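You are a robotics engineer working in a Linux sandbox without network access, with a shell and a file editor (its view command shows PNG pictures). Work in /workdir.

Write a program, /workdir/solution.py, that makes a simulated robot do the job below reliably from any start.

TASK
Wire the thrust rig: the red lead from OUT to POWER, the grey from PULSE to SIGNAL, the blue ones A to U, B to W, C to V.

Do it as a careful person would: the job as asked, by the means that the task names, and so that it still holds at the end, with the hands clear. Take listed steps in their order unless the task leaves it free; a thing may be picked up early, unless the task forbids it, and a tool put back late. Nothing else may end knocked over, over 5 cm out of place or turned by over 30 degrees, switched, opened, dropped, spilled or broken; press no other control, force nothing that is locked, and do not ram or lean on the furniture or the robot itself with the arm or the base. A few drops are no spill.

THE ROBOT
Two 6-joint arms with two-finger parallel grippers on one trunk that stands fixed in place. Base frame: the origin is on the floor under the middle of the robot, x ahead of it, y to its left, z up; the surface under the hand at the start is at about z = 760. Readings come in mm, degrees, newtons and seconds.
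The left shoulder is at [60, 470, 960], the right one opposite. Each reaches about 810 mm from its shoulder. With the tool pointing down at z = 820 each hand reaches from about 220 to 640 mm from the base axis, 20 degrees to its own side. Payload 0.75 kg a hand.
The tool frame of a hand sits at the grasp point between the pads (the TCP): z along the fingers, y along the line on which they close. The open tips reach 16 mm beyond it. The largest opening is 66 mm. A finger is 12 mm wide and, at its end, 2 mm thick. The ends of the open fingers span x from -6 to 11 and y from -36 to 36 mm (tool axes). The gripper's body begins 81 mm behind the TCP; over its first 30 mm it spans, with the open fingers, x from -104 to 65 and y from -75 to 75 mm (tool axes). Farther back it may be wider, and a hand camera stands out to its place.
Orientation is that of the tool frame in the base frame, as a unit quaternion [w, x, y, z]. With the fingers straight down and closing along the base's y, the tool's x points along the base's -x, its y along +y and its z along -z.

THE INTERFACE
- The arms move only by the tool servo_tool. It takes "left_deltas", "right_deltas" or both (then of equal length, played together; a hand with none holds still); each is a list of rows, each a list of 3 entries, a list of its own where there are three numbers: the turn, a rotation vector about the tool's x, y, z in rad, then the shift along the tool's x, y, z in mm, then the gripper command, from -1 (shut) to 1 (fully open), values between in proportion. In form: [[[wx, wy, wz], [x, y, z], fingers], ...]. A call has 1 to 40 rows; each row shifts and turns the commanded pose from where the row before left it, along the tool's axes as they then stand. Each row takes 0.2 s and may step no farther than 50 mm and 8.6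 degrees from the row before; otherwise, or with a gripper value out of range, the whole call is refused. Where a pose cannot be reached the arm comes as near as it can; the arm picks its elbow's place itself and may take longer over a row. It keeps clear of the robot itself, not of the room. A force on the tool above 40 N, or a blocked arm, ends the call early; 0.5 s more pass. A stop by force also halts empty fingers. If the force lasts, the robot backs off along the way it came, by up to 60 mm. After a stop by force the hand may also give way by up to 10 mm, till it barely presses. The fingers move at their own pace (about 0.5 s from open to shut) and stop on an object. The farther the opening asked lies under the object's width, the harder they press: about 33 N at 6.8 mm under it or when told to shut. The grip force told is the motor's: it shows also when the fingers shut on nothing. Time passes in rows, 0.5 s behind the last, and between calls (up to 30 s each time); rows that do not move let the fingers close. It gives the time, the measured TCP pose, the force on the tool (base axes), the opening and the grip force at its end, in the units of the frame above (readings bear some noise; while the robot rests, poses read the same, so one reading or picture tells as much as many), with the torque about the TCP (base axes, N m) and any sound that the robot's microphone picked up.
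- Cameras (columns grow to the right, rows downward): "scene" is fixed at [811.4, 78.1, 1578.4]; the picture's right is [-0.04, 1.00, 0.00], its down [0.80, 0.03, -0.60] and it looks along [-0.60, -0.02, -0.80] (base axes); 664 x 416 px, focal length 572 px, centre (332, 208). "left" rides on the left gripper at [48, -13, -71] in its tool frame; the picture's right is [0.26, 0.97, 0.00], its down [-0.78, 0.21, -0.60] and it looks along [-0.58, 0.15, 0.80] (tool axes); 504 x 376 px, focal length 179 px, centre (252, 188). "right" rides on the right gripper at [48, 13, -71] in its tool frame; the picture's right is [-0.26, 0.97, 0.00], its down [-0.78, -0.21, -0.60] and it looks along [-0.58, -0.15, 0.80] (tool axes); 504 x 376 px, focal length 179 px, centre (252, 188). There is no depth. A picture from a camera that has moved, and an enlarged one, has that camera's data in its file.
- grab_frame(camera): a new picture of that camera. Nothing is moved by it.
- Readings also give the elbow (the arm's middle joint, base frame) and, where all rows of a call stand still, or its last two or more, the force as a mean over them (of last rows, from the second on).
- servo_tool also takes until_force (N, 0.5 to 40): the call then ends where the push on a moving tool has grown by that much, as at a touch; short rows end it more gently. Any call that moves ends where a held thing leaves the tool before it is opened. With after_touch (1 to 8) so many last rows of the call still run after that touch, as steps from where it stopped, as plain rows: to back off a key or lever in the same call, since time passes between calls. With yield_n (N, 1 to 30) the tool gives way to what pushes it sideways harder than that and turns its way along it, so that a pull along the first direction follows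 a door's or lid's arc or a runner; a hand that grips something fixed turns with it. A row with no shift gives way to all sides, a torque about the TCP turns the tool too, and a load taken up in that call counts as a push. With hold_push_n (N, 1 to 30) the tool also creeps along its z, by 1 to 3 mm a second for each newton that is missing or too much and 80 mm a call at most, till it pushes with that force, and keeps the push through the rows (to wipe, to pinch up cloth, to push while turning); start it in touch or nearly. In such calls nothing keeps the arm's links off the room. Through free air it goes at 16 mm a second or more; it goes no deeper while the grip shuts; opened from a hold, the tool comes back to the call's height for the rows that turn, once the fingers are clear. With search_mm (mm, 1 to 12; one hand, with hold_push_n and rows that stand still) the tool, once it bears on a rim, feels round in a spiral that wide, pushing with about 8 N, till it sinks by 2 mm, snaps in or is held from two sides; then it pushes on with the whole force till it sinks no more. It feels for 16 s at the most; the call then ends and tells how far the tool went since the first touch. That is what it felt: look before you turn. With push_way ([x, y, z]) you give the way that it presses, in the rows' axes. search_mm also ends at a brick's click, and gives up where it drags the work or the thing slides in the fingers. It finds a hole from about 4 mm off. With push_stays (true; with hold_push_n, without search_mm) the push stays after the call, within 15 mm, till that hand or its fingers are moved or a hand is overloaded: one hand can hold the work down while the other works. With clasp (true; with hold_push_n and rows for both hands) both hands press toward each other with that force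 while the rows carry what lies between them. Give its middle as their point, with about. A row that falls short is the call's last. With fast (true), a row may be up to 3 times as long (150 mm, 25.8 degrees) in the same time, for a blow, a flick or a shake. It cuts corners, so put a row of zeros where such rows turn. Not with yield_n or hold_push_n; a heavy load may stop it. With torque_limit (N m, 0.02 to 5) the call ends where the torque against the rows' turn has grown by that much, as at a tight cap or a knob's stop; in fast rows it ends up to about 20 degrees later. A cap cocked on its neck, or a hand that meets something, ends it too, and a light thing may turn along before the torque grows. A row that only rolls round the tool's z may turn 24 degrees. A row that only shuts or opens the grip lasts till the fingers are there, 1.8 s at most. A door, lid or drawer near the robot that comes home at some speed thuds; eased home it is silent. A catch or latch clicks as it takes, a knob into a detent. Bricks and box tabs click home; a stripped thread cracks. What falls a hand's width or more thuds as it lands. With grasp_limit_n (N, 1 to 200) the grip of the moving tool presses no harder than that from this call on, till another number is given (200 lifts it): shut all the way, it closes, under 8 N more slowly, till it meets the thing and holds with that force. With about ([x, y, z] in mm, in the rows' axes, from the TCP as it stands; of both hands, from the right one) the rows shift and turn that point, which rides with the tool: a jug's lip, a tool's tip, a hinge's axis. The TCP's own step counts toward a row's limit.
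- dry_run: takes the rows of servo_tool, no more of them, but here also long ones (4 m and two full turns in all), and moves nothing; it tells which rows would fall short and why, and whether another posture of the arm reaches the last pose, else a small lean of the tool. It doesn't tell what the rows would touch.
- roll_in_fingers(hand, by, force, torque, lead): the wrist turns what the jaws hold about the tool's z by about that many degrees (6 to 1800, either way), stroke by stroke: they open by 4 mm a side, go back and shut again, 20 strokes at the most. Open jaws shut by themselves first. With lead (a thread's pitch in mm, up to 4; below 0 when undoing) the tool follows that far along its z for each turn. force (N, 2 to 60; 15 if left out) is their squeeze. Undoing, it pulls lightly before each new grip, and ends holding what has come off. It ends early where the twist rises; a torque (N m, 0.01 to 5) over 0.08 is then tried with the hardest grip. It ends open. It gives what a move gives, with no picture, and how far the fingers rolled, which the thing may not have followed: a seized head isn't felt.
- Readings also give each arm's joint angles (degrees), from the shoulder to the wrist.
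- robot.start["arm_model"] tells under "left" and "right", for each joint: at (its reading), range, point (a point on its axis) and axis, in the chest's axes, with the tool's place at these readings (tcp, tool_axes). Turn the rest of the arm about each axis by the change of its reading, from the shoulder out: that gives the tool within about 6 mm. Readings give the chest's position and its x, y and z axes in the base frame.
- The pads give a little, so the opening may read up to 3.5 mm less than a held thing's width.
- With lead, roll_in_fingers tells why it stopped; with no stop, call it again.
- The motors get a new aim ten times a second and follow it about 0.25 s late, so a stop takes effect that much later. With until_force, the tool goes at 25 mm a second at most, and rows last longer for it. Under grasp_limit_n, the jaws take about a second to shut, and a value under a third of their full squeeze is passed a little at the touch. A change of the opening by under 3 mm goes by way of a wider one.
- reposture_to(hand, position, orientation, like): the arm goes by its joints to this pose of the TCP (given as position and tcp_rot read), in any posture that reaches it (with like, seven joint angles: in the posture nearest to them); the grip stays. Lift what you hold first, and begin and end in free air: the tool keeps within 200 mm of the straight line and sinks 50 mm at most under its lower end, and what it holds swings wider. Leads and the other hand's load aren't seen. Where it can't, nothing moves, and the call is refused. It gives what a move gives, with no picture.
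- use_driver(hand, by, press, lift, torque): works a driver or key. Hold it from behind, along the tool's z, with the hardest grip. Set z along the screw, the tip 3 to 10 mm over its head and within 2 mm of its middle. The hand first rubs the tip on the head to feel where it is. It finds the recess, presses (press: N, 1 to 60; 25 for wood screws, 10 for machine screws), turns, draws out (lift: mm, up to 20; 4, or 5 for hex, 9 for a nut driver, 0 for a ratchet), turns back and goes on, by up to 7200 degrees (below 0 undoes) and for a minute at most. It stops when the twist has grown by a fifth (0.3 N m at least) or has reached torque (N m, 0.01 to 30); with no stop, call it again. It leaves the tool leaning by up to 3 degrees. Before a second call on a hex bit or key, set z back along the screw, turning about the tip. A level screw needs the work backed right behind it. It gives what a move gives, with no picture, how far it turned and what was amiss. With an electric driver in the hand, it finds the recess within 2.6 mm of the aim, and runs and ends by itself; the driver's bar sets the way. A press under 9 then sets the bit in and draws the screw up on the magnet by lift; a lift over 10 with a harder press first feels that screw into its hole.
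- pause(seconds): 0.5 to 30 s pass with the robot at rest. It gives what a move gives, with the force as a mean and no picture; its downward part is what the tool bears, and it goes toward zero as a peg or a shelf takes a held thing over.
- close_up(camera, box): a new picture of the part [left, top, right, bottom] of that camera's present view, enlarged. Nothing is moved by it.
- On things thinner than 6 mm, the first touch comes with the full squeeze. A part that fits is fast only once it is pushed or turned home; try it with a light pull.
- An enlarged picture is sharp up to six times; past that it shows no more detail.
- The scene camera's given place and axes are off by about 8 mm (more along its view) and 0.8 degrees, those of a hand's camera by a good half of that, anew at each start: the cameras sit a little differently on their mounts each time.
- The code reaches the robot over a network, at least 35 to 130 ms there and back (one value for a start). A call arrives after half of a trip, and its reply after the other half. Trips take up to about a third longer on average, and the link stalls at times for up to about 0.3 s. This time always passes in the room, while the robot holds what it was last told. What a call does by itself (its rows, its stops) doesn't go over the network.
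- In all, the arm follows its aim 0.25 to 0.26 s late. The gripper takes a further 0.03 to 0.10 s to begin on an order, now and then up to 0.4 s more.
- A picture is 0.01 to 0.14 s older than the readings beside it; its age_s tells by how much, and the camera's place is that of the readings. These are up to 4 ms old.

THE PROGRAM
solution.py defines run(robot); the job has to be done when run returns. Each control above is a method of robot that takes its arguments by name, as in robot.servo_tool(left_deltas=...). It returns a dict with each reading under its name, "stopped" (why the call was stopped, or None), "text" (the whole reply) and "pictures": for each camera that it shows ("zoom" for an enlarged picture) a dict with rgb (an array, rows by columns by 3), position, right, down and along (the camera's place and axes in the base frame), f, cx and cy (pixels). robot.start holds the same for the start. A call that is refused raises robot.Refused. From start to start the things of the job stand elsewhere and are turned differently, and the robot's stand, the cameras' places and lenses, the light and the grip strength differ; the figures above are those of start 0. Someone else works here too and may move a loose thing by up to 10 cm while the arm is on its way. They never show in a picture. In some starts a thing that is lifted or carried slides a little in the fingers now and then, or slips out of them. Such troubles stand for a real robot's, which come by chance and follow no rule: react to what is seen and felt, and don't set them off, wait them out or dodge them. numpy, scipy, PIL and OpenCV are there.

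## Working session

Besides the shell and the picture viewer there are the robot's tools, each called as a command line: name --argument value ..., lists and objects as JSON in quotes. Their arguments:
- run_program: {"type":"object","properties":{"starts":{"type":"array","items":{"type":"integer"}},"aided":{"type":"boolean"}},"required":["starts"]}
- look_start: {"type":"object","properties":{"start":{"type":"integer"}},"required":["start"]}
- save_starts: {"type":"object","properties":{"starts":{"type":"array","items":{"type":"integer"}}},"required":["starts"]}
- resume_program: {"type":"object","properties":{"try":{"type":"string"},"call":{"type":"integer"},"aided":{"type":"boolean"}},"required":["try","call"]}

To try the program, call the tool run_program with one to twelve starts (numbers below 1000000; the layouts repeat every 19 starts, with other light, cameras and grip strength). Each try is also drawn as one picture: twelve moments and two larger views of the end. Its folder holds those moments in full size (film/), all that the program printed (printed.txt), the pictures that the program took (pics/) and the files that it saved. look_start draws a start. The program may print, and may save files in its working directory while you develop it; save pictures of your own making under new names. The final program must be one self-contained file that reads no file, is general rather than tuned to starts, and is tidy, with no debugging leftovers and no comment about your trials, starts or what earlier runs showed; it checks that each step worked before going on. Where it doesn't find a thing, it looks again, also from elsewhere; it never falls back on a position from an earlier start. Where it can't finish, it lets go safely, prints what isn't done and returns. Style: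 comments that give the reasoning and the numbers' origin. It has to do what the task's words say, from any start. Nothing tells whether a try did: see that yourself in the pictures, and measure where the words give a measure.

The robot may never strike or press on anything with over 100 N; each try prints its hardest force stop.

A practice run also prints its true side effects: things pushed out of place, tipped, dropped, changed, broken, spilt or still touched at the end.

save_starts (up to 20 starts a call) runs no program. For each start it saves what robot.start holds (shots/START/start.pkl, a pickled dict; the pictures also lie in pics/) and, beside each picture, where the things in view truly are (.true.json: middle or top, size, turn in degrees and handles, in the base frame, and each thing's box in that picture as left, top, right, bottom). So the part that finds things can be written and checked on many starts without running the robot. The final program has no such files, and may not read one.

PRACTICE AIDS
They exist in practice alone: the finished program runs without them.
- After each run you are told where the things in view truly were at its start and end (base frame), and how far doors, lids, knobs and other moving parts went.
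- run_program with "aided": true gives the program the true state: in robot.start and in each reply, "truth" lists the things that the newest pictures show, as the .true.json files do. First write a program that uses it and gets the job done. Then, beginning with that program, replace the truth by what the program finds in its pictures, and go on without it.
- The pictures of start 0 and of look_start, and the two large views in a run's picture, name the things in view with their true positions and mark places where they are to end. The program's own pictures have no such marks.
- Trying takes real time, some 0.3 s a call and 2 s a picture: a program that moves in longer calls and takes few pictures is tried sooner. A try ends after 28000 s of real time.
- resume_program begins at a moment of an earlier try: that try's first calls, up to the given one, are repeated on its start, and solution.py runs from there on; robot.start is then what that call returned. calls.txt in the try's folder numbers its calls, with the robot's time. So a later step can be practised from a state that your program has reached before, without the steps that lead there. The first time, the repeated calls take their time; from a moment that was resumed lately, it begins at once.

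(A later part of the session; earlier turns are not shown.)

run_program --starts '[37,38,39,40,41,42,43,44,45,46,47,48]'

```text
start 37: the program ran to its end; ended at 931 s after 788 calls; force stops 0; side effects: none; picture: runs/018_start37/film.png
truly, at the start (base frame, mm): red rig lead middle [426.0, 240.0, 762.0]; red rig plug middle [406.0, 343.0, 766.0], turned 109.0 degrees; red rig plug middle [446.0, 343.0, 766.0], turned 78.0 degrees; grey rig lead middle [319.0, 184.0, 762.0]; grey rig plug middle [305.0, 290.0, 766.0], turned 72.0 degrees; grey rig plug middle [345.0, 287.0, 766.0], turned 99.0 degrees; blue rig lead middle [430.0, -110.0, 762.0]; blue rig plug middle [379.0, -17.0, 766.0], turned 93.0 degrees; blue rig plug middle [417.0, -5.0, 766.0], turned 120.0 degrees; blue rig lead middle [375.0, -283.0, 762.0]; blue rig plug middle [396.0, -179.0, 766.0], turned 52.0 degrees; blue rig plug middle [433.0, -195.0, 766.0], turned 73.0 degrees; blue rig lead middle [331.0, -218.0, 762.0]; blue rig plug middle [313.0, -114.0, 766.0], turned 73.0 degrees; blue rig plug middle [353.0, -115.0, 766.0], turned 97.0 degrees; fourth propeller nut middle [605.0, 378.0, 869.0], turned -90.0 degrees
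truly, at the end (base frame, mm): red rig lead middle [368.0, 153.0, 779.0]; red rig plug middle [460.0, 234.0, 797.0], turned 173.0 degrees; red rig plug middle [462.0, 74.0, 796.0], turned 161.0 degrees; grey rig lead middle [363.0, 88.0, 779.0]; grey rig plug middle [464.0, 145.0, 796.0], turned 142.0 degrees; grey rig plug middle [463.0, 32.0, 796.0], turned -91.0 degrees; blue rig lead middle [375.0, -62.0, 781.0]; blue rig plug middle [462.0, -10.0, 796.0], turned 91.0 degrees; blue rig plug middle [462.0, -161.0, 796.0], turned 80.0 degrees; blue rig lead middle [365.0, -142.0, 777.0]; blue rig plug middle [462.0, -94.0, 796.0], turned -152.0 degrees; blue rig plug middle [463.0, -205.0, 796.0], turned 129.0 degrees; blue rig lead middle [378.0, -140.0, 780.0]; blue rig plug middle [463.0, -52.0, 796.0], turned 91.0 degrees; blue rig plug middle [462.0, -249.0, 796.0], turned -164.0 degrees; motor arm middle [383.0, -554.0, 754.0], turned 2.0 degrees
truly, parts that move: transmitter bind button slides from 0 (shut) to 2 (open) mm: -0 at the start, -0 to -0 on the way, -0 at the end; fourth motor turns from 0 (shut) to 360 (open) degrees: 0 at the start, 0 to 0 on the way, 0 at the end
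All five leads are wired.

start 38: the program ran to its end; ended at 1087 s after 847 calls; force stops 0; side effects: none; picture: runs/018_start38/film.png
truly, at the start (base frame, mm): red rig lead middle [377.0, 275.0, 762.0]; red rig plug middle [345.0, 374.0, 766.0], turned 116.0 degrees; red rig plug middle [385.0, 379.0, 766.0], turned 84.0 degrees; grey rig lead middle [315.0, 238.0, 762.0]; grey rig plug middle [262.0, 330.0, 766.0], turned 94.0 degrees; grey rig plug middle [300.0, 343.0, 766.0], turned 121.0 degrees; blue rig lead middle [336.0, 7.0, 762.0]; blue rig plug middle [278.0, 96.0, 766.0], turned 97.0 degrees; blue rig plug middle [315.0, 111.0, 766.0], turned 125.0 degrees; blue rig lead middle [395.0, -219.0, 762.0]; blue rig plug middle [356.0, -124.0, 766.0], turned 82.0 degrees; blue rig plug middle [380.0, -114.0, 766.0], turned 126.0 degrees; blue rig lead middle [315.0, -192.0, 762.0]; blue rig plug middle [256.0, -101.0, 766.0], turned 105.0 degrees; blue rig plug middle [295.0, -92.0, 766.0], turned -155.0 degrees; sponge middle [575.0, 25.0, 769.0]
truly, at the end (base frame, mm): red rig lead middle [319.0, 203.0, 780.0]; red rig plug middle [411.0, 285.0, 796.0], turned 167.0 degrees; red rig plug middle [411.0, 124.0, 797.0], turned 175.0 degrees; grey rig lead middle [313.0, 139.0, 779.0]; grey rig plug middle [413.0, 195.0, 796.0], turned 101.0 degrees; grey rig plug middle [413.0, 82.0, 796.0], turned 92.0 degrees; blue rig lead middle [325.0, -14.0, 779.0]; blue rig plug middle [412.0, 40.0, 796.0], turned -93.0 degrees; blue rig plug middle [412.0, -111.0, 796.0], turned 79.0 degrees; blue rig lead middle [345.0, -70.0, 790.0]; blue rig plug middle [413.0, -155.0, 796.0], turned -84.0 degrees; blue rig lead middle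 [331.0, -109.0, 774.0]; blue rig plug middle [413.0, -2.0, 796.0], turned 90.0 degrees; blue rig plug middle [412.0, -199.0, 796.0], turned -73.0 degrees; motor arm middle [333.0, -504.0, 754.0], turned 2.0 degrees; motor arm middle [337.0, -562.0, 754.0], turned -3.0 degrees
truly, parts that move: transmitter bind button slides from 0 (shut) to 2 (open) mm: -0 at the start, -0 to -0 on the way, -0 at the end; fourth motor turns from 0 (shut) to 360 (open) degrees: 0 at the start, 0 to 0 on the way, 0 at the end
All five leads are wired.

start 39: the program ran to its end; ended at 1505 s after 1224 calls; force stops 4, the hardest at 40 N; side effects: none; picture: runs/018_start39/film.png
truly, at the start (base frame, mm): red rig lead middle [453.0, 235.0, 762.0]; red rig plug middle [429.0, 325.0, 766.0], turned 127.0 degrees; red rig plug middle [466.0, 340.0, 766.0], turned 64.0 degrees; grey rig lead middle [351.0, 248.0, 762.0]; grey rig plug middle [327.0, 351.0, 766.0], turned 77.0 degrees; grey rig plug middle [367.0, 353.0, 766.0], turned 104.0 degrees; blue rig lead middle [369.0, -82.0, 762.0]; blue rig plug middle [342.0, 20.0, 766.0], turned 78.0 degrees; blue rig plug middle [382.0, 23.0, 766.0], turned 106.0 degrees; blue rig lead middle [436.0, -269.0, 762.0]; blue rig plug middle [398.0, -171.0, 766.0], turned 84.0 degrees; blue rig plug middle [438.0, -164.0, 766.0], turned 112.0 degrees; blue rig lead middle [310.0, -231.0, 762.0]; blue rig plug middle [297.0, -127.0, 766.0], turned 71.0 degrees; blue rig plug middle [337.0, -129.0, 766.0], turned 99.0 degrees; steel washer middle [655.0, -384.0, 775.0], turned -90.0 degrees
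truly, at the end (base frame, mm): red rig lead middle [373.0, 164.0, 776.0]; red rig plug middle [461.0, 234.0, 796.0], turned -141.0 degrees; red rig plug middle [461.0, 74.0, 796.0], turned -104.0 degrees; grey rig lead middle [363.0, 88.0, 779.0]; grey rig plug middle [464.0, 145.0, 796.0], turned -130.0 degrees; grey rig plug middle [464.0, 32.0, 796.0], turned -89.0 degrees; blue rig lead middle [367.0, -85.0, 778.0]; blue rig plug middle [462.0, -10.0, 796.0], turned 90.0 degrees; blue rig plug middle [463.0, -161.0, 796.0], turned -104.0 degrees; blue rig lead middle [380.0, -136.0, 787.0]; blue rig plug middle [463.0, -94.0, 796.0], turned -91.0 degrees; blue rig plug middle [462.0, -205.0, 796.0], turned -164.0 degrees; blue rig lead middle [376.0, -145.0, 777.0]; blue rig plug middle [463.0, -52.0, 796.0], turned 90.0 degrees; blue rig plug middle [463.0, -249.0, 796.0], turned 88.0 degrees; motor arm middle [383.0, -554.0, 754.0], turned 2.0 degrees
truly, parts that move: transmitter bind button slides from 0 (shut) to 2 (open) mm: -0 at the start, -0 to -0 on the way, -0 at the end; fourth motor turns from 0 (shut) to 360 (open) degrees: 0 at the start, 0 to 0 on the way, 0 at the end
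All five leads are wired.

start 40: the program ran to its end; ended at 1553 s after 1291 calls; force stops 9, the hardest at 40 N; side effects: none; picture: runs/018_start40/film.png
truly, at the start (base frame, mm): red rig lead middle [440.0, 233.0, 762.0]; red rig plug middle [449.0, 323.0, 766.0], turned 109.0 degrees; red rig plug middle [489.0, 325.0, 766.0], turned 23.0 degrees; grey rig lead middle [291.0, 156.0, 762.0]; grey rig plug middle [308.0, 262.0, 766.0], turned 34.0 degrees; grey rig plug middle [345.0, 248.0, 766.0], turned 63.0 degrees; blue rig lead middle [340.0, -88.0, 762.0]; blue rig plug middle [319.0, 15.0, 766.0], turned 76.0 degrees; blue rig plug middle [359.0, 15.0, 766.0], turned 103.0 degrees; blue rig lead middle [419.0, -248.0, 762.0]; blue rig plug middle [402.0, -144.0, 766.0], turned 73.0 degrees; blue rig plug middle [442.0, -145.0, 766.0], turned 101.0 degrees; blue rig lead middle [319.0, -154.0, 763.0]; blue rig plug middle [306.0, -49.0, 766.0], turned 16.0 degrees; blue rig plug middle [346.0, -52.0, 766.0], turned -70.0 degrees; sponge middle [625.0, -25.0, 769.0]
truly, at the end (base frame, mm): red rig lead middle [375.0, 167.0, 779.0]; red rig plug middle [461.0, 235.0, 796.0], turned 176.0 degrees; red rig plug middle [461.0, 74.0, 796.0], turned -101.0 degrees; grey rig lead middle [363.0, 88.0, 778.0]; grey rig plug middle [463.0, 145.0, 796.0], turned 106.0 degrees; grey rig plug middle [464.0, 32.0, 796.0], turned -89.0 degrees; blue rig lead middle [367.0, -79.0, 780.0]; blue rig plug middle [463.0, -161.0, 796.0], turned 45.0 degrees; blue rig lead middle [364.0, -132.0, 779.0]; blue rig plug middle [463.0, -94.0, 796.0], turned 112.0 degrees; blue rig plug middle [459.0, -205.0, 796.0], turned 23.0 degrees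; blue rig lead middle [380.0, -134.0, 779.0]; blue rig plug middle [462.0, -52.0, 796.0], turned 86.0 degrees; blue rig plug middle [463.0, -249.0, 796.0], turned 86.0 degrees; motor arm middle [383.0, -554.0, 754.0], turned 2.0 degrees; motor arm middle [387.0, -612.0, 754.0], turned -3.0 degrees
truly, parts that move: transmitter bind button slides from 0 (shut) to 2 (open) mm: -0 at the start, -0 to -0 on the way, -0 at the end; fourth motor turns from 0 (shut) to 360 (open) degrees: 0 at the start, 0 to 0 on the way, 0 at the end
All five leads are wired.

start 41: the program ran to its end; ended at 1061 s after 838 calls; force stops 0; side effects: none; picture: runs/018_start41/film.png
truly, at the start (base frame, mm): red rig lead middle [428.0, 234.0, 762.0]; red rig plug middle [451.0, 331.0, 766.0], turned 77.0 degrees; red rig plug middle [490.0, 320.0, 766.0], turned -5.0 degrees; grey rig lead middle [326.0, 179.0, 762.0]; grey rig plug middle [302.0, 283.0, 766.0], turned 77.0 degrees; grey rig plug middle [342.0, 285.0, 766.0], turned 104.0 degrees; blue rig lead middle [407.0, -106.0, 762.0]; blue rig plug middle [384.0, -12.0, 766.0], turned 74.0 degrees; blue rig plug middle [424.0, -9.0, 766.0], turned 33.0 degrees; blue rig lead middle [441.0, -265.0, 762.0]; blue rig plug middle [397.0, -169.0, 766.0], turned 70.0 degrees; blue rig plug middle [435.0, -160.0, 766.0], turned 144.0 degrees; blue rig lead middle [352.0, -188.0, 762.0]; blue rig plug middle [311.0, -90.0, 766.0], turned 84.0 degrees; blue rig plug middle [351.0, -82.0, 766.0], turned -15.0 degrees; sponge middle [625.0, -25.0, 769.0]
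truly, at the end (base frame, mm): red rig lead middle [370.0, 162.0, 780.0]; red rig plug middle [461.0, 235.0, 797.0], turned -169.0 degrees; red rig plug middle [461.0, 74.0, 797.0], turned -178.0 degrees; grey rig lead middle [363.0, 88.0, 779.0]; grey rig plug middle [464.0, 145.0, 796.0], turned 103.0 degrees; grey rig plug middle [464.0, 32.0, 796.0], turned -91.0 degrees; blue rig lead middle [375.0, -65.0, 778.0]; blue rig plug middle [463.0, -10.0, 796.0], turned 91.0 degrees; blue rig plug middle [462.0, -161.0, 796.0], turned 72.0 degrees; blue rig lead middle [363.0, -147.0, 778.0]; blue rig plug middle [462.0, -94.0, 796.0], turned 144.0 degrees; blue rig plug middle [462.0, -205.0, 796.0], turned -90.0 degrees; blue rig lead middle [377.0, -144.0, 780.0]; blue rig plug middle [462.0, -52.0, 796.0], turned 91.0 degrees; blue rig plug middle [463.0, -249.0, 796.0], turned 156.0 degrees; motor arm middle [383.0, -554.0, 754.0], turned 2.0 degrees
truly, parts that move: transmitter bind button slides from 0 (shut) to 2 (open) mm: -0 at the start, -0 to -0 on the way, -0 at the end; fourth motor turns from 0 (shut) to 360 (open) degrees: 0 at the start, 0 to 0 on the way, 0 at the end
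All five leads are wired.

start 42: the program ran to its end; ended at 1018 s after 845 calls; force stops 1, the hardest at 40 N; side effects: none; picture: runs/018_start42/film.png
truly, at the start (base frame, mm): red rig lead middle [419.0, 159.0, 764.0]; red rig plug middle [433.0, 265.0, 766.0], turned 91.0 degrees; red rig plug middle [466.0, 243.0, 766.0], turned 38.0 degrees; grey rig lead middle [377.0, 72.0, 762.0]; grey rig plug middle [357.0, 177.0, 766.0], turned 73.0 degrees; grey rig plug middle [397.0, 177.0, 766.0], turned 89.0 degrees; blue rig lead middle [430.0, -101.0, 762.0]; blue rig plug middle [426.0, 6.0, 766.0], turned 67.0 degrees; blue rig plug middle [462.0, -12.0, 766.0], turned 40.0 degrees; blue rig lead middle [436.0, -217.0, 762.0]; blue rig plug middle [367.0, -136.0, 766.0], turned 142.0 degrees; blue rig plug middle [406.0, -131.0, 766.0], turned 58.0 degrees; blue rig lead middle [418.0, -340.0, 762.0]; blue rig plug middle [383.0, -240.0, 766.0], turned 82.0 degrees; blue rig plug middle [422.0, -234.0, 766.0], turned 92.0 degrees; fourth propeller nut middle [655.0, 328.0, 869.0], turned -90.0 degrees
truly, at the end (base frame, mm): red rig lead middle [420.0, 97.0, 780.0]; red rig plug middle [511.0, 185.0, 796.0], turned 176.0 degrees; red rig plug middle [511.0, 25.0, 796.0], turned -94.0 degrees; grey rig lead middle [413.0, 37.0, 781.0]; grey rig plug middle [514.0, 95.0, 796.0], turned -92.0 degrees; grey rig plug middle [514.0, -18.0, 796.0], turned -91.0 degrees; blue rig lead middle [419.0, -128.0, 782.0]; blue rig plug middle [513.0, -60.0, 796.0], turned 92.0 degrees; blue rig plug middle [512.0, -211.0, 796.0], turned 84.0 degrees; blue rig lead middle [419.0, -217.0, 778.0]; blue rig plug middle [512.0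, -144.0, 796.0], turned -164.0 degrees; blue rig plug middle [512.0, -255.0, 796.0], turned -156.0 degrees; blue rig lead middle [425.0, -193.0, 782.0]; blue rig plug middle [512.0, -102.0, 796.0], turned 94.0 degrees; blue rig plug middle [512.0, -299.0, 796.0], turned 109.0 degrees; motor arm middle [433.0, -604.0, 754.0], turned 2.0 degrees
truly, parts that move: fourth motor turns from 0 (shut) to 360 (open) degrees: 0 at the start, 0 to 0 on the way, 0 at the end; transmitter bind button slides from 0 (shut) to 2 (open) mm: -0 at the start, -0 to -0 on the way, -0 at the end
All five leads are wired.

start 43: the program ran to its end; ended at 1067 s after 848 calls; force stops 2, the hardest at 40 N; side effects: none; picture: runs/018_start43/film.png
truly, at the start (base frame, mm): red rig lead middle [442.0, 310.0, 762.0]; red rig plug middle [469.0, 411.0, 766.0], turned 84.0 degrees; red rig plug middle [505.0, 394.0, 766.0], turned 52.0 degrees; grey rig lead middle [359.0, 113.0, 762.0]; grey rig plug middle [353.0, 219.0, 766.0], turned 67.0 degrees; grey rig plug middle [393.0, 214.0, 766.0], turned 95.0 degrees; blue rig lead middle [467.0, -35.0, 767.0]; blue rig plug middle [441.0, 26.0, 766.0], turned 58.0 degrees; blue rig plug middle [472.0, 50.0, 766.0], turned -145.0 degrees; blue rig lead middle [463.0, -182.0, 762.0]; blue rig plug middle [448.0, -78.0, 766.0], turned 49.0 degrees; blue rig plug middle [488.0, -80.0, 766.0], turned 111.0 degrees; blue rig lead middle [360.0, -154.0, 762.0]; blue rig plug middle [351.0, -48.0, 766.0], turned 67.0 degrees; blue rig plug middle [391.0, -53.0, 766.0], turned 98.0 degrees; sponge middle [675.0, 25.0, 769.0]
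truly, at the end (base frame, mm): red rig lead middle [419.0, 204.0, 780.0]; red rig plug middle [511.0, 285.0, 797.0], turned -165.0 degrees; red rig plug middle [511.0, 124.0, 797.0], turned -109.0 degrees; grey rig lead middle [413.0, 137.0, 779.0]; grey rig plug middle [513.0, 195.0, 796.0], turned 102.0 degrees; grey rig plug middle [514.0, 82.0, 796.0], turned -91.0 degrees; blue rig lead middle [429.0, -18.0, 788.0]; blue rig plug middle [513.0, 40.0, 796.0], turned 90.0 degrees; blue rig plug middle [512.0, -111.0, 796.0], turned 90.0 degrees; blue rig lead middle [434.0, -81.0, 783.0]; blue rig plug middle [513.0, -44.0, 796.0], turned -90.0 degrees; blue rig plug middle [512.0, -155.0, 796.0], turned -78.0 degrees; blue rig lead middle [434.0, -125.0, 784.0]; blue rig plug middle [511.0, -2.0, 796.0], turned 90.0 degrees; blue rig plug middle [511.0, -199.0, 796.0], turned -100.0 degrees; motor arm middle [433.0, -504.0, 754.0], turned 2.0 degrees
truly, parts that move: transmitter bind button slides from 0 (shut) to 2 (open) mm: -0 at the start, -0 to -0 on the way, -0 at the end; fourth motor turns from 0 (shut) to 360 (open) degrees: 0 at the start, 0 to 0 on the way, 0 at the end
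All five leads are wired.

start 44: the program ran to its end; ended at 1202 s after 891 calls; force stops 0; side effects: none; picture: runs/018_start44/film.png
truly, at the start (base frame, mm): red rig lead middle [417.0, 243.0, 762.0]; red rig plug middle [388.0, 343.0, 766.0], turned 115.0 degrees; red rig plug middle [428.0, 346.0, 766.0], turned 83.0 degrees; grey rig lead middle [295.0, 160.0, 762.0]; grey rig plug middle [331.0, 261.0, 766.0], turned 30.0 degrees; grey rig plug middle [366.0, 240.0, 766.0], turned 38.0 degrees; blue rig lead middle [394.0, -76.0, 772.0]; blue rig plug middle [358.0, 1.0, 766.0], turned 91.0 degrees; blue rig plug middle [397.0, -7.0, 766.0], turned 135.0 degrees; blue rig lead middle [407.0, -210.0, 762.0]; blue rig plug middle [385.0, -106.0, 766.0], turned 71.0 degrees; blue rig plug middle [425.0, -106.0, 766.0], turned 95.0 degrees; blue rig lead middle [305.0, -156.0, 762.0]; blue rig plug middle [313.0, -50.0, 766.0], turned 57.0 degrees; blue rig plug middle [351.0, -61.0, 766.0], turned 67.0 degrees; sponge middle [625.0, 25.0, 769.0]
truly, at the end (base frame, mm): red rig lead middle [369.0, 203.0, 780.0]; red rig plug middle [461.0, 285.0, 796.0], turned -148.0 degrees; red rig plug middle [461.0, 124.0, 797.0], turned 173.0 degrees; grey rig lead middle [363.0, 139.0, 779.0]; grey rig plug middle [463.0, 195.0, 796.0], turned 106.0 degrees; grey rig plug middle [464.0, 82.0, 796.0], turned -110.0 degrees; blue rig lead middle [382.0, -45.0, 782.0]; blue rig plug middle [463.0, 40.0, 796.0], turned 91.0 degrees; blue rig plug middle [462.0, -111.0, 796.0], turned 117.0 degrees; blue rig lead middle [390.0, -118.0, 791.0]; blue rig plug middle [462.0, -44.0, 796.0], turned 97.0 degrees; blue rig plug middle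 [462.0, -155.0, 796.0], turned -58.0 degrees; blue rig lead middle [370.0, -112.0, 779.0]; blue rig plug middle [454.0, -3.0, 793.0], turned -7.0 degrees; blue rig plug middle [462.0, -199.0, 796.0], turned 166.0 degrees; motor arm middle [383.0, -504.0, 754.0], turned 2.0 degrees
truly, parts that move: transmitter bind button slides from 0 (shut) to 2 (open) mm: -0 at the start, -0 to -0 on the way, -0 at the end; fourth motor turns from 0 (shut) to 360 (open) degrees: 0 at the start, 0 to 0 on the way, 0 at the end
All five leads are wired.

start 45: the program ran to its end; ended at 989 s after 787 calls; force stops 0; side effects: none; picture: runs/018_start45/film.png
truly, at the start (base frame, mm): red rig lead middle [440.0, 114.0, 762.0]; red rig plug middle [389.0, 199.0, 766.0], turned 133.0 degrees; red rig plug middle [423.0, 220.0, 766.0], turned 113.0 degrees; grey rig lead middle [273.0, 118.0, 762.0]; grey rig plug middle [309.0, 219.0, 766.0], turned -56.0 degrees; grey rig plug middle [343.0, 198.0, 766.0], turned -20.0 degrees; blue rig lead middle [363.0, -65.0, 763.0]; blue rig plug middle [357.0, 39.0, 766.0], turned 112.0 degrees; blue rig plug middle [389.0, 15.0, 766.0], turned 20.0 degrees; blue rig lead middle [360.0, -152.0, 763.0]; blue rig plug middle [306.0, -59.0, 766.0], turned 106.0 degrees; blue rig plug middle [345.0, -55.0, 766.0], turned 92.0 degrees; blue rig lead middle [310.0, -284.0, 762.0]; blue rig plug middle [307.0, -178.0, 766.0], turned 64.0 degrees; blue rig plug middle [346.0, -184.0, 766.0], turned 69.0 degrees; sponge middle [625.0, -25.0, 769.0]
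truly, at the end (base frame, mm): red rig lead middle [370.0, 160.0, 780.0]; red rig plug middle [461.0, 235.0, 797.0], turned -172.0 degrees; red rig plug middle [461.0, 74.0, 797.0], turned 164.0 degrees; grey rig lead middle [363.0, 87.0, 779.0]; grey rig plug middle [464.0, 145.0, 796.0], turned -157.0 degrees; grey rig plug middle [464.0, 32.0, 796.0], turned -91.0 degrees; blue rig lead middle [372.0, -80.0, 781.0]; blue rig plug middle [463.0, -10.0, 796.0], turned 90.0 degrees; blue rig plug middle [462.0, -161.0, 796.0], turned 87.0 degrees; blue rig lead middle [365.0, -160.0, 778.0]; blue rig plug middle [462.0, -94.0, 796.0], turned 141.0 degrees; blue rig plug middle [462.0, -205.0, 796.0], turned 118.0 degrees; blue rig lead middle [375.0, -143.0, 781.0]; blue rig plug middle [462.0, -52.0, 796.0], turned 93.0 degrees; blue rig plug middle [463.0, -249.0, 796.0], turned 108.0 degrees; motor arm middle [383.0, -554.0, 754.0], turned 2.0 degrees
truly, parts that move: fourth motor turns from 0 (shut) to 360 (open) degrees: 0 at the start, 0 to 0 on the way, 0 at the end; transmitter bind button slides from 0 (shut) to 2 (open) mm: -0 at the start, -0 to -0 on the way, -0 at the end
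All five leads are wired.

start 46: the program ran to its end; ended at 1154 s after 918 calls; force stops 1, the hardest at 40 N; side effects: none; picture: runs/018_start46/film.png
truly, at the start (base frame, mm): red rig lead middle [443.0, 115.0, 762.0]; red rig plug middle [393.0, 199.0, 766.0], turned 141.0 degrees; red rig plug middle [427.0, 221.0, 766.0], turned 115.0 degrees; grey rig lead middle [343.0, 193.0, 762.0]; grey rig plug middle [324.0, 298.0, 766.0], turned 74.0 degrees; grey rig plug middle [364.0, 298.0, 766.0], turned 101.0 degrees; blue rig lead middle [412.0, -117.0, 768.0]; blue rig plug middle [391.0, -49.0, 766.0], turned 28.0 degrees; blue rig plug middle [429.0, -37.0, 766.0], turned -46.0 degrees; blue rig lead middle [398.0, -252.0, 762.0]; blue rig plug middle [400.0, -147.0, 766.0], turned 89.0 degrees; blue rig plug middle [439.0, -155.0, 766.0], turned 72.0 degrees; blue rig lead middle [389.0, -320.0, 763.0]; blue rig plug middle [284.0, -279.0, 766.0], turned 165.0 degrees; blue rig plug middle [368.0, -206.0, 767.0], turned -66.0 degrees; transmitter bind button middle [674.0, 107.0, 802.0], slid to -0.0 (shut 0.0, open 2.0)
truly, at the end (base frame, mm): red rig lead middle [369.0, 161.0, 783.0]; red rig plug middle [461.0, 235.0, 796.0], turned -170.0 degrees; red rig plug middle [461.0, 74.0, 796.0], turned -175.0 degrees; grey rig lead middle [363.0, 88.0, 778.0]; grey rig plug middle [463.0, 145.0, 796.0], turned -106.0 degrees; grey rig plug middle [463.0, 32.0, 796.0], turned -90.0 degrees; blue rig lead middle [381.0, -78.0, 790.0]; blue rig plug middle [463.0, -10.0, 796.0], turned 90.0 degrees; blue rig plug middle [463.0, -161.0, 796.0], turned 91.0 degrees; blue rig lead middle [386.0, -134.0, 797.0]; blue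 rig plug middle [463.0, -94.0, 796.0], turned -91.0 degrees; blue rig plug middle [462.0, -205.0, 796.0], turned -144.0 degrees; blue rig lead middle [375.0, -142.0, 782.0]; blue rig plug middle [462.0, -52.0, 796.0], turned 93.0 degrees; blue rig plug middle [462.0, -249.0, 796.0], turned -5.0 degrees; motor arm middle [383.0, -554.0, 754.0], turned 2.0 degrees
truly, parts that move: transmitter bind button slides from 0 (shut) to 2 (open) mm: -0 at the start, -0 to -0 on the way, -0 at the end; fourth motor turns from 0 (shut) to 360 (open) degrees: 0 at the start, 0 to 0 on the way, 0 at the end
All five leads are wired.

start 47: the program ran to its end; ended at 1460 s after 1125 calls; force stops 6, the hardest at 40 N; side effects: none; picture: runs/018_start47/film.png
truly, at the start (base frame, mm): red rig lead middle [441.0, 85.0, 762.0]; red rig plug middle [388.0, 168.0, 766.0], turned 143.0 degrees; red rig plug middle [421.0, 190.0, 766.0], turned 118.0 degrees; grey rig lead middle [295.0, 105.0, 762.0]; grey rig plug middle [304.0, 211.0, 766.0], turned 56.0 degrees; grey rig plug middle [343.0, 200.0, 766.0], turned 84.0 degrees; blue rig lead middle [406.0, -37.0, 762.0]; blue rig plug middle [362.0, 58.0, 766.0], turned 88.0 degrees; blue rig plug middle [401.0, 68.0, 766.0], turned 116.0 degrees; blue rig lead middle [402.0, -259.0, 762.0]; blue rig plug middle [390.0, -154.0, 766.0], turned 70.0 degrees; blue rig plug middle [430.0, -157.0, 766.0], turned 98.0 degrees; blue rig lead middle [294.0, -312.0, 762.0]; blue rig plug middle [323.0, -211.0, 766.0], turned 32.0 degrees; blue rig plug middle [359.0, -229.0, 766.0], turned 47.0 degrees; fourth propeller nut middle [605.0, 378.0, 869.0], turned -90.0 degrees
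truly, at the end (base frame, mm): red rig lead middle [370.0, 160.0, 779.0]; red rig plug middle [461.0, 235.0, 796.0], turned 163.0 degrees; red rig plug middle [461.0, 74.0, 796.0], turned -103.0 degrees; grey rig lead middle [363.0, 89.0, 779.0]; grey rig plug middle [463.0, 145.0, 796.0], turned 94.0 degrees; grey rig plug middle [464.0, 32.0, 796.0], turned -93.0 degrees; blue rig lead middle [371.0, -72.0, 778.0]; blue rig plug middle [463.0, -10.0, 796.0], turned 91.0 degrees; blue rig plug middle [463.0, -161.0, 796.0], turned 46.0 degrees; blue rig lead middle [365.0, -139.0, 778.0]; blue rig plug middle [462.0, -94.0, 796.0], turned -59.0 degrees; blue rig plug middle [463.0, -205.0, 796.0], turned 171.0 degrees; blue rig lead middle [379.0, -138.0, 781.0]; blue rig plug middle [462.0, -52.0, 796.0], turned 91.0 degrees; blue rig plug middle [463.0, -249.0, 796.0], turned 64.0 degrees; motor arm middle [383.0, -554.0, 754.0], turned 2.0 degrees
truly, parts that move: transmitter bind button slides from 0 (shut) to 2 (open) mm: -0 at the start, -0 to -0 on the way, -0 at the end; fourth motor turns from 0 (shut) to 360 (open) degrees: 0 at the start, 0 to 0 on the way, 0 at the end
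All five leads are wired.

start 48: the program ran to its end; ended at 988 s after 807 calls; force stops 0; side effects: none; picture: runs/018_start48/film.png
truly, at the start (base frame, mm): red rig lead middle [332.0, 237.0, 762.0]; red rig plug middle [335.0, 341.0, 766.0], turned 79.0 degrees; red rig plug middle [374.0, 332.0, 766.0], turned -23.0 degrees; grey rig lead middle [343.0, 313.0, 768.0]; grey rig plug middle [270.0, 389.0, 766.0], turned 154.0 degrees; grey rig plug middle [307.0, 405.0, 766.0], turned -7.0 degrees; blue rig lead middle [347.0, 35.0, 762.0]; blue rig plug middle [337.0, 140.0, 766.0], turned 67.0 degrees; blue rig plug middle [377.0, 136.0, 766.0], turned 99.0 degrees; blue rig lead middle [300.0, -114.0, 762.0]; blue rig plug middle [259.0, -17.0, 766.0], turned 87.0 degrees; blue rig plug middle [298.0, -9.0, 766.0], turned 113.0 degrees; blue rig lead middle [293.0, -183.0, 763.0]; blue rig plug middle [251.0, -86.0, 766.0], turned 32.0 degrees; blue rig plug middle [290.0, -77.0, 766.0], turned -54.0 degrees; sponge middle [575.0, 25.0, 769.0]
truly, at the end (base frame, mm): red rig lead middle [319.0, 204.0, 780.0]; red rig plug middle [411.0, 285.0, 797.0], turned 154.0 degrees; red rig plug middle [411.0, 124.0, 797.0], turned 180.0 degrees; grey rig lead middle [316.0, 126.0, 780.0]; grey rig plug middle [413.0, 195.0, 796.0], turned 131.0 degrees; blue rig lead middle [320.0, -18.0, 782.0]; blue rig plug middle [412.0, -111.0, 796.0], turned 69.0 degrees; blue rig lead middle [314.0, -91.0, 778.0]; blue rig plug middle [412.0, -44.0, 796.0], turned -160.0 degrees; blue rig plug middle [412.0, -155.0, 796.0], turned -94.0 degrees; blue rig lead middle [327.0, -87.0, 782.0]; blue rig plug middle [413.0, -199.0, 796.0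], turned 72.0 degrees; motor arm middle [333.0, -504.0, 754.0], turned 2.0 degrees; motor arm middle [337.0, -562.0, 754.0], turned -3.0 degrees; fourth propeller nut middle [555.0, 428.0, 869.0], turned -90.0 degrees; fourth motor middle [555.0, 428.0, 834.0], turned to 0.0 degrees (shut 0.0, open 360.0)
truly, parts that move: transmitter bind button slides from 0 (shut) to 2 (open) mm: -0 at the start, -0 to -0 on the way, -0 at the end; fourth motor turns from 0 (shut) to 360 (open) degrees: 0 at the start, 0 to 0 on the way, 0 at the end
All five leads are wired.
```

```bash
cd /workdir; cp -r src bak/src_018; python3 lg.py '018*'; grep -H "pop\|thud" runs/018*/log.txt | cut -c1-120
```

```text
018_start37 82:lay-PULSE 119:tow-C 155:tow-B 191:tow-Ac1 227:tow-OUT 263:OUT(-103,187)+ 311:POWER(-41,185)+ 359:SIGNAL(-153,335)+ 408:PULSE(-91,260)c1+ 458:A(-122,-57)+ 507:U(-59,-73)c1+ 556:B(-175,-277)+ 604:W(-88,-239)+ 654:V(-33,-298)+ 702:HARD-C(-43,-223)17/18/12 737:C(-21,-104)+ END 931s real 2232 

018_start38 82:tow-B 118:tow-A 154:lay-PULSE 191:tow-OUT 227:tow-C 263:OUT(-104,188)+ 311:POWER(-41,185)+ 360:SIGNAL(-167,341)+ 409:PULSE(-89,261)c1+try1 471:A(-137,-50)+ 521:U(-47,-51)c1+ 570:B(-163,-275)+ 618:W(-84,-239)+ 668:V(-37,-292)+try1 728:HARD-C(-51,-237)21/23/12 763:HARD-C(-64,-136)8/9/5 798:C(0,-316)+ END 1087s real 2466 

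018_start39 82:tow-B 118:lay-PULSE 155:tow-C 191:tow-A 227:tow-OUT 263:OUT(-101,180)+ 312:POWER(-55,176)+ 360:SIGNAL(-162,342)+try1 421:PULSE(-87,258)c3 <458 row 12 (left hand): FORCE> 488:PULSE(-28,153) <556 row 6 (left hand): FORCE> 585:PULSE(-83,163) <677 the plug does not go into PULSE> 706:PULSE(-94,173) <758 row 14 (left hand): FORCE> 787:PULSE(-82,155)+ 836:A(-144,-48)+try1 898:U(-45,-54)+try2 968:B(-174,-279)+ 1017:W(-82,-230)+ 1066:V(-17,-301)+ 1115:HARD-C(-55,-246)11/8/13 <1126 the fingers closed to 13.3 mm, which is not > 1151:HARD-C(-52,-245)14/15/13 1151:C(-52,-245)c14+try2 END 1505s real 3602 

018_start40 82:lay-PULSE 119:tow-B 155:tow-OUT 191:tow-C 227:OUT(-95,173)+ 275:POWER(-56,172)+try1 336:SIGNAL(-160,338)+ 384:PULSE(-87,257)c4 <406 row 11 (left hand): FORCE> 436:PULSE(-30,156) <457 row 10 (left hand): FORCE> 486:PULSE(-95,162)c1 <520 row 11 (left hand): FORCE> 549:PULSE(-92,162)c1 <572 row 11 (left hand): FORCE> 601:PULSE(-97,164)c1 <635 row 11 (left hand): FORCE> 664:PULSE(-90,172)+try1 727:A(-145,-118)+ 777:U(-67,-84)+ 825:B(-191,-273)+ 875:W(-96,-197)+ 924:V(-33,-297) <947 row 11 (right hand): FORCE> 977:lay-C 1014:V(-11,-306)+ 1064:HARD-C(-60,-240)12/8/13 <1075 the fingers closed to 13.5 mm, which is not > 1100:HARD-C(-58,-240)14/12/13 1100:C(-58,-240)c13 <1111 the fingers closed to 13.5 mm, which is not > 1136:HARD-C(-57,-240)22/17/11 <1144 row 16 (right hand): FORCE> 1172:HARD-C(-51,-204)inf/inf/18 1207:HARD-C(-17,-151)inf/inf/3 1242:C(-57,-112)c1+ END 1552s real 3464 

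018_start41 82:lay-PULSE 119:tow-B 155:tow-C 191:tow-A 227:tow-OUT 263:OUT(-107,181)+ 311:POWER(-46,177)+ 359:SIGNAL(-161,341)+ 408:PULSE(-89,263)c1+ 457:A(-130,-78)+ 506:U(-70,-77)+try1 568:B(-164,-272)+try1 630:W(-84,-235)+ 678:V(-23,-299)+try1 739:HARD-C(-55,-235)19/20/13 774:HARD-C(-58,-174)4/5/5 774:C(-58,-174)c4+try1 END 1061s real 2406 

018_start42 82:tow-B 118:tow-C 154:tow-A 190:lay-PULSE 227:tow-OUT 263:OUT(-115,180)+ 312:POWER(-36,189)+ 362:SIGNAL(-164,340)c1+ 410:PULSE(-94,258)+ 458:A(-146,-49) <481 row 15 (right hand): FORCE> 510:U(-57,-78)+ 559:A(-85,-6)+ 608:B(-165,-279)+ 657:W(-94,-243)+ 708:V(-31,-308)+ 759:HARD-C(-18,-197)inf/inf/13 794:C(-27,-81)c1+ END 1018s real 2475 

018_start43 82:tow-B 118:tow-C 154:tow-A 190:tow-OUT 226:lay-PULSE 263:OUT(-113,189)+ 311:POWER(-44,188)+ 359:SIGNAL(-157,341)+ 408:PULSE(-91,262)c1+ 458:A(-154,-113)c1+ 507:U(-81,-75)c1+ 557:B(-176,-280) <583 row 7 (right hand): FORCE> 612:W(-84,-244)+ 661:B(-88,-38)+ 711:V(-27,-298)+ 761:HARD-C(-52,-234)20/21/13 <769 row 19 (right hand): FORCE> 798:C(1,-312)c1+ END 1067s real 2431 

018_start44 82:tow-B 118:tow-Cc2 154:lay-PULSE 191:tow-OUT 227:OUT(-102,185)+ 275:POWER(-40,188)+ 323:SIGNAL(-164,334)+ 373:PULSE(-95,247)c3+ 421:A(-148,-195)+ 469:U(-78,-101)+ 520:B(-178,-276)+try1 582:W(-91,-235)+ 632:V(-40,-297)+ 680:HARD-C(-38,-231)25/26/18 <688 row 14 (right hand): the held thing left the> 716:HARD-C(-25,-239)inf/inf/15 {751 LOST W} 751:HARD-W(-177,-307)9/2/4 789:W(-129,-208)+ 839:C(-93,-289)+ END 1202s real 2672 

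018_start45 82:lay-PULSE 119:tow-B 155:tow-C 191:tow-A 227:tow-OUT 263:OUT(-100,171)+ 312:POWER(-53,170)+ 360:SIGNAL(-166,342)+ 408:PULSE(-94,266)c1+ 456:A(-145,-51)+ 505:U(-44,-71)+ 554:B(-179,-281)+ 603:W(-88,-235)+ 652:V(-31,-304)+ 700:HARD-C(-18,-207)inf/inf/14 735:C(-31,-101)+ END 989s real 2360 

018_start46 82:lay-PULSE 119:tow-OUT 155:tow-C 191:OUT(-98,166)+ 239:POWER(-55,171)+try1 300:SIGNAL(-156,337) <358 row 11 (left hand): FORCE> 387:SIGNAL(-86,35)+try1 448:HARD-PULSE(-92,237)15/12/3 483:PULSE(-62,196)+ 534:U(-39,-32)c3+ 583:A(-84,-47)+ 632:B(-142,-315)+ 682:W(-56,-187)c2+try1 743:lay-C 780:V(-19,-305)+ 830:HARD-C(-62,-237)12/9/22 868:C(-69,-111)+ END 1154s real 2654 

018_start47 82:tow-C 118:tow-B 154:tow-A 190:lay-PULSE 227:tow-OUT <236 the fingers closed to 0.0 mm, which is not o> 261:tow-OUTc2 297:POWER(-59,139)+ 346:OUT(-68,168)+ 394:SIGNAL(-162,341) <428 row 13 (left hand): FORCE> 458:lay-PULSE 495:SIGNAL(-145,336) <552 row 11 (left hand): FORCE> 581:SIGNAL(-79,38) <616 row 14 (left hand): FORCE> 646:PULSE(-94,260)c1 <670 row 15 (left hand): FORCE> 699:PULSE(-87,159)+ 750:SIGNAL(-44,47)c2+ 799:A(-137,-47)+ 848:U(-55,-69)+ 896:B(-180,-276)+ 944:W(-99,-241)+ 992:V(-26,-298)+ 1041:HARD-C(-50,-231)17/18/13 1076:HARD-C(-59,-154)6/7/5 1076:C(-59,-154)c6+ END 1460s real 3204 

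018_start48 82:tow-B 118:tow-C 154:tow-A 190:lay-PULSE 227:tow-OUT 263:OUT(-103,189)+ 312:POWER(-38,193)+ 361:SIGNAL(-162,355)+ 411:PULSE(-109,238)c1+try1 474:A(-150,-50)+ 523:U(-65,-71)c1+ 571:B(-169,-279)+ 621:W(-85,-234)+ 670:V(-48,-297)+ 721:HARD-C(-25,-213)inf/inf/12 756:C(-44,-106)c3+ END 988s real 2254 

runs/018_start44/log.txt:1 [723 977s] REPLY None {'heard': 'pop'}
runs/018_start44/log.txt:1 [759 1026s] REPLY None {'heard': 'pop'}
runs/018_start44/log.txt:1 [802 1082s] advance [-8.5  0.   0. ] 0.00 -> [-7.36 -0.35 -0.06] [-0.63  0.75  0.66] [-11.5  
runs/018_start44/log.txt:1 [803 1083s] advance [-5  0  0] 0.00 -> [-4.05  0.62 -0.83] [-0.43  0.69  0.6 ] [-12.4  -8.4  
runs/018_start44/log.txt:1 [805 1085s] advance [-3.  0.  0.] 0.00 -> [-3.06  0.15 -0.19] [-0.28  0.73  0.57] [ 2.6  4.4 
runs/018_start44/log.txt:1 [806 1086s] advance [-1.2  0.   0. ] 0.00 -> [-2.09 -0.73 -0.1 ] [-0.22  0.77  0.63] [-11.1  
runs/018_start44/log.txt:1 [807 1088s] advance [4. 0. 0.] 0.00 -> [3.33 0.38 0.13] [0.   0.46 0.11] [-14.1 -10.6   4.1] 
runs/018_start44/log.txt:1 [808 1090s] advance [10.5  0.   0. ] 0 -> [ 7.24  0.16 -0.27] [-0.03  0.4  -0.52] [-19.7 -12.
runs/018_start44/log.txt:1 [809 1092s] advance [13.5  0.   0. ] 7 -> [ 9.2   0.26 -0.38] [-0.    0.83 -1.07] [-28.9 -14.
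runs/018_start44/log.txt:1 [810 1094s] advance [13.5  0.   0. ] 12 -> [11.15  0.2  -0.56] [ 0.1   0.97 -1.42] [-25.1  -7
runs/018_start44/log.txt:1 [811 1097s] advance [13.5  0.   0. ] 17 -> [13.01  0.05 -0.84] [-0.04  1.01 -1.4 ] [-26.3  -4
runs/018_start44/log.txt:1 [852 1148s] advance [-8.5  0.   0. ] 0.00 -> [-8.39 -0.18  0.13] [-0.65  1.1   0.89] [-11.4 -
runs/018_start44/log.txt:1 [853 1150s] advance [-5  0  0] 0.00 -> [-5.66 -0.79 -0.38] [-0.69  1.06  0.72] [-13.2 -14.2  
runs/018_start44/log.txt:1 [855 1152s] advance [-3.  0.  0.] 0.00 -> [-3.37 -0.32  0.13] [-0.66  0.97  0.58] [-12.9 -14.
runs/018_start44/log.txt:1 [856 1153s] advance [-1.2  0.   0. ] 0.00 -> [-2.24  0.16 -0.07] [-0.64  0.95  0.52] [-13.2 -
runs/018_start44/log.txt:1 [857 1155s] advance [4. 0. 0.] 0.00 -> [ 2.49  0.48 -0.08] [-0.52  0.84  0.14] [-12.2 -12.6  
runs/018_start44/log.txt:1 [858 1157s] advance [10.5  0.   0. ] 0 -> [ 6.64  0.39 -0.37] [-0.27  0.95 -0.29] [-14.8 -14.
runs/018_start44/log.txt:1 [859 1159s] advance [13.5  0.   0. ] 7 -> [ 8.98  0.57 -0.68] [-0.33  1.23 -0.68] [-28.  -19.
runs/018_start44/log.txt:1 [860 1162s] advance [13.5  0.   0. ] 12 -> [ 9.39  0.5  -0.49] [-0.45  1.52 -1.04] [-22.2  -6
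runs/018_start44/log.txt:1 [861 1166s] advance [13.5  0.   0. ] 17 -> [11.8   0.52 -0.81] [-0.49  1.49 -1.12] [-27.8 -10
runs/018_start44/log.txt:1 [862 1170s] advance [13.5  0.   0. ] 21 -> [13.16  0.68 -0.91] [-0.8   1.71 -0.88] [-35.9 -12
```

```bash
cd /workdir && C=4 python3 sv.py y=10,-490 018_start37 556 604 654 702 018_start45 652 700 735 790 018_start44 680 716 751 900
```

```text
(no output)
```

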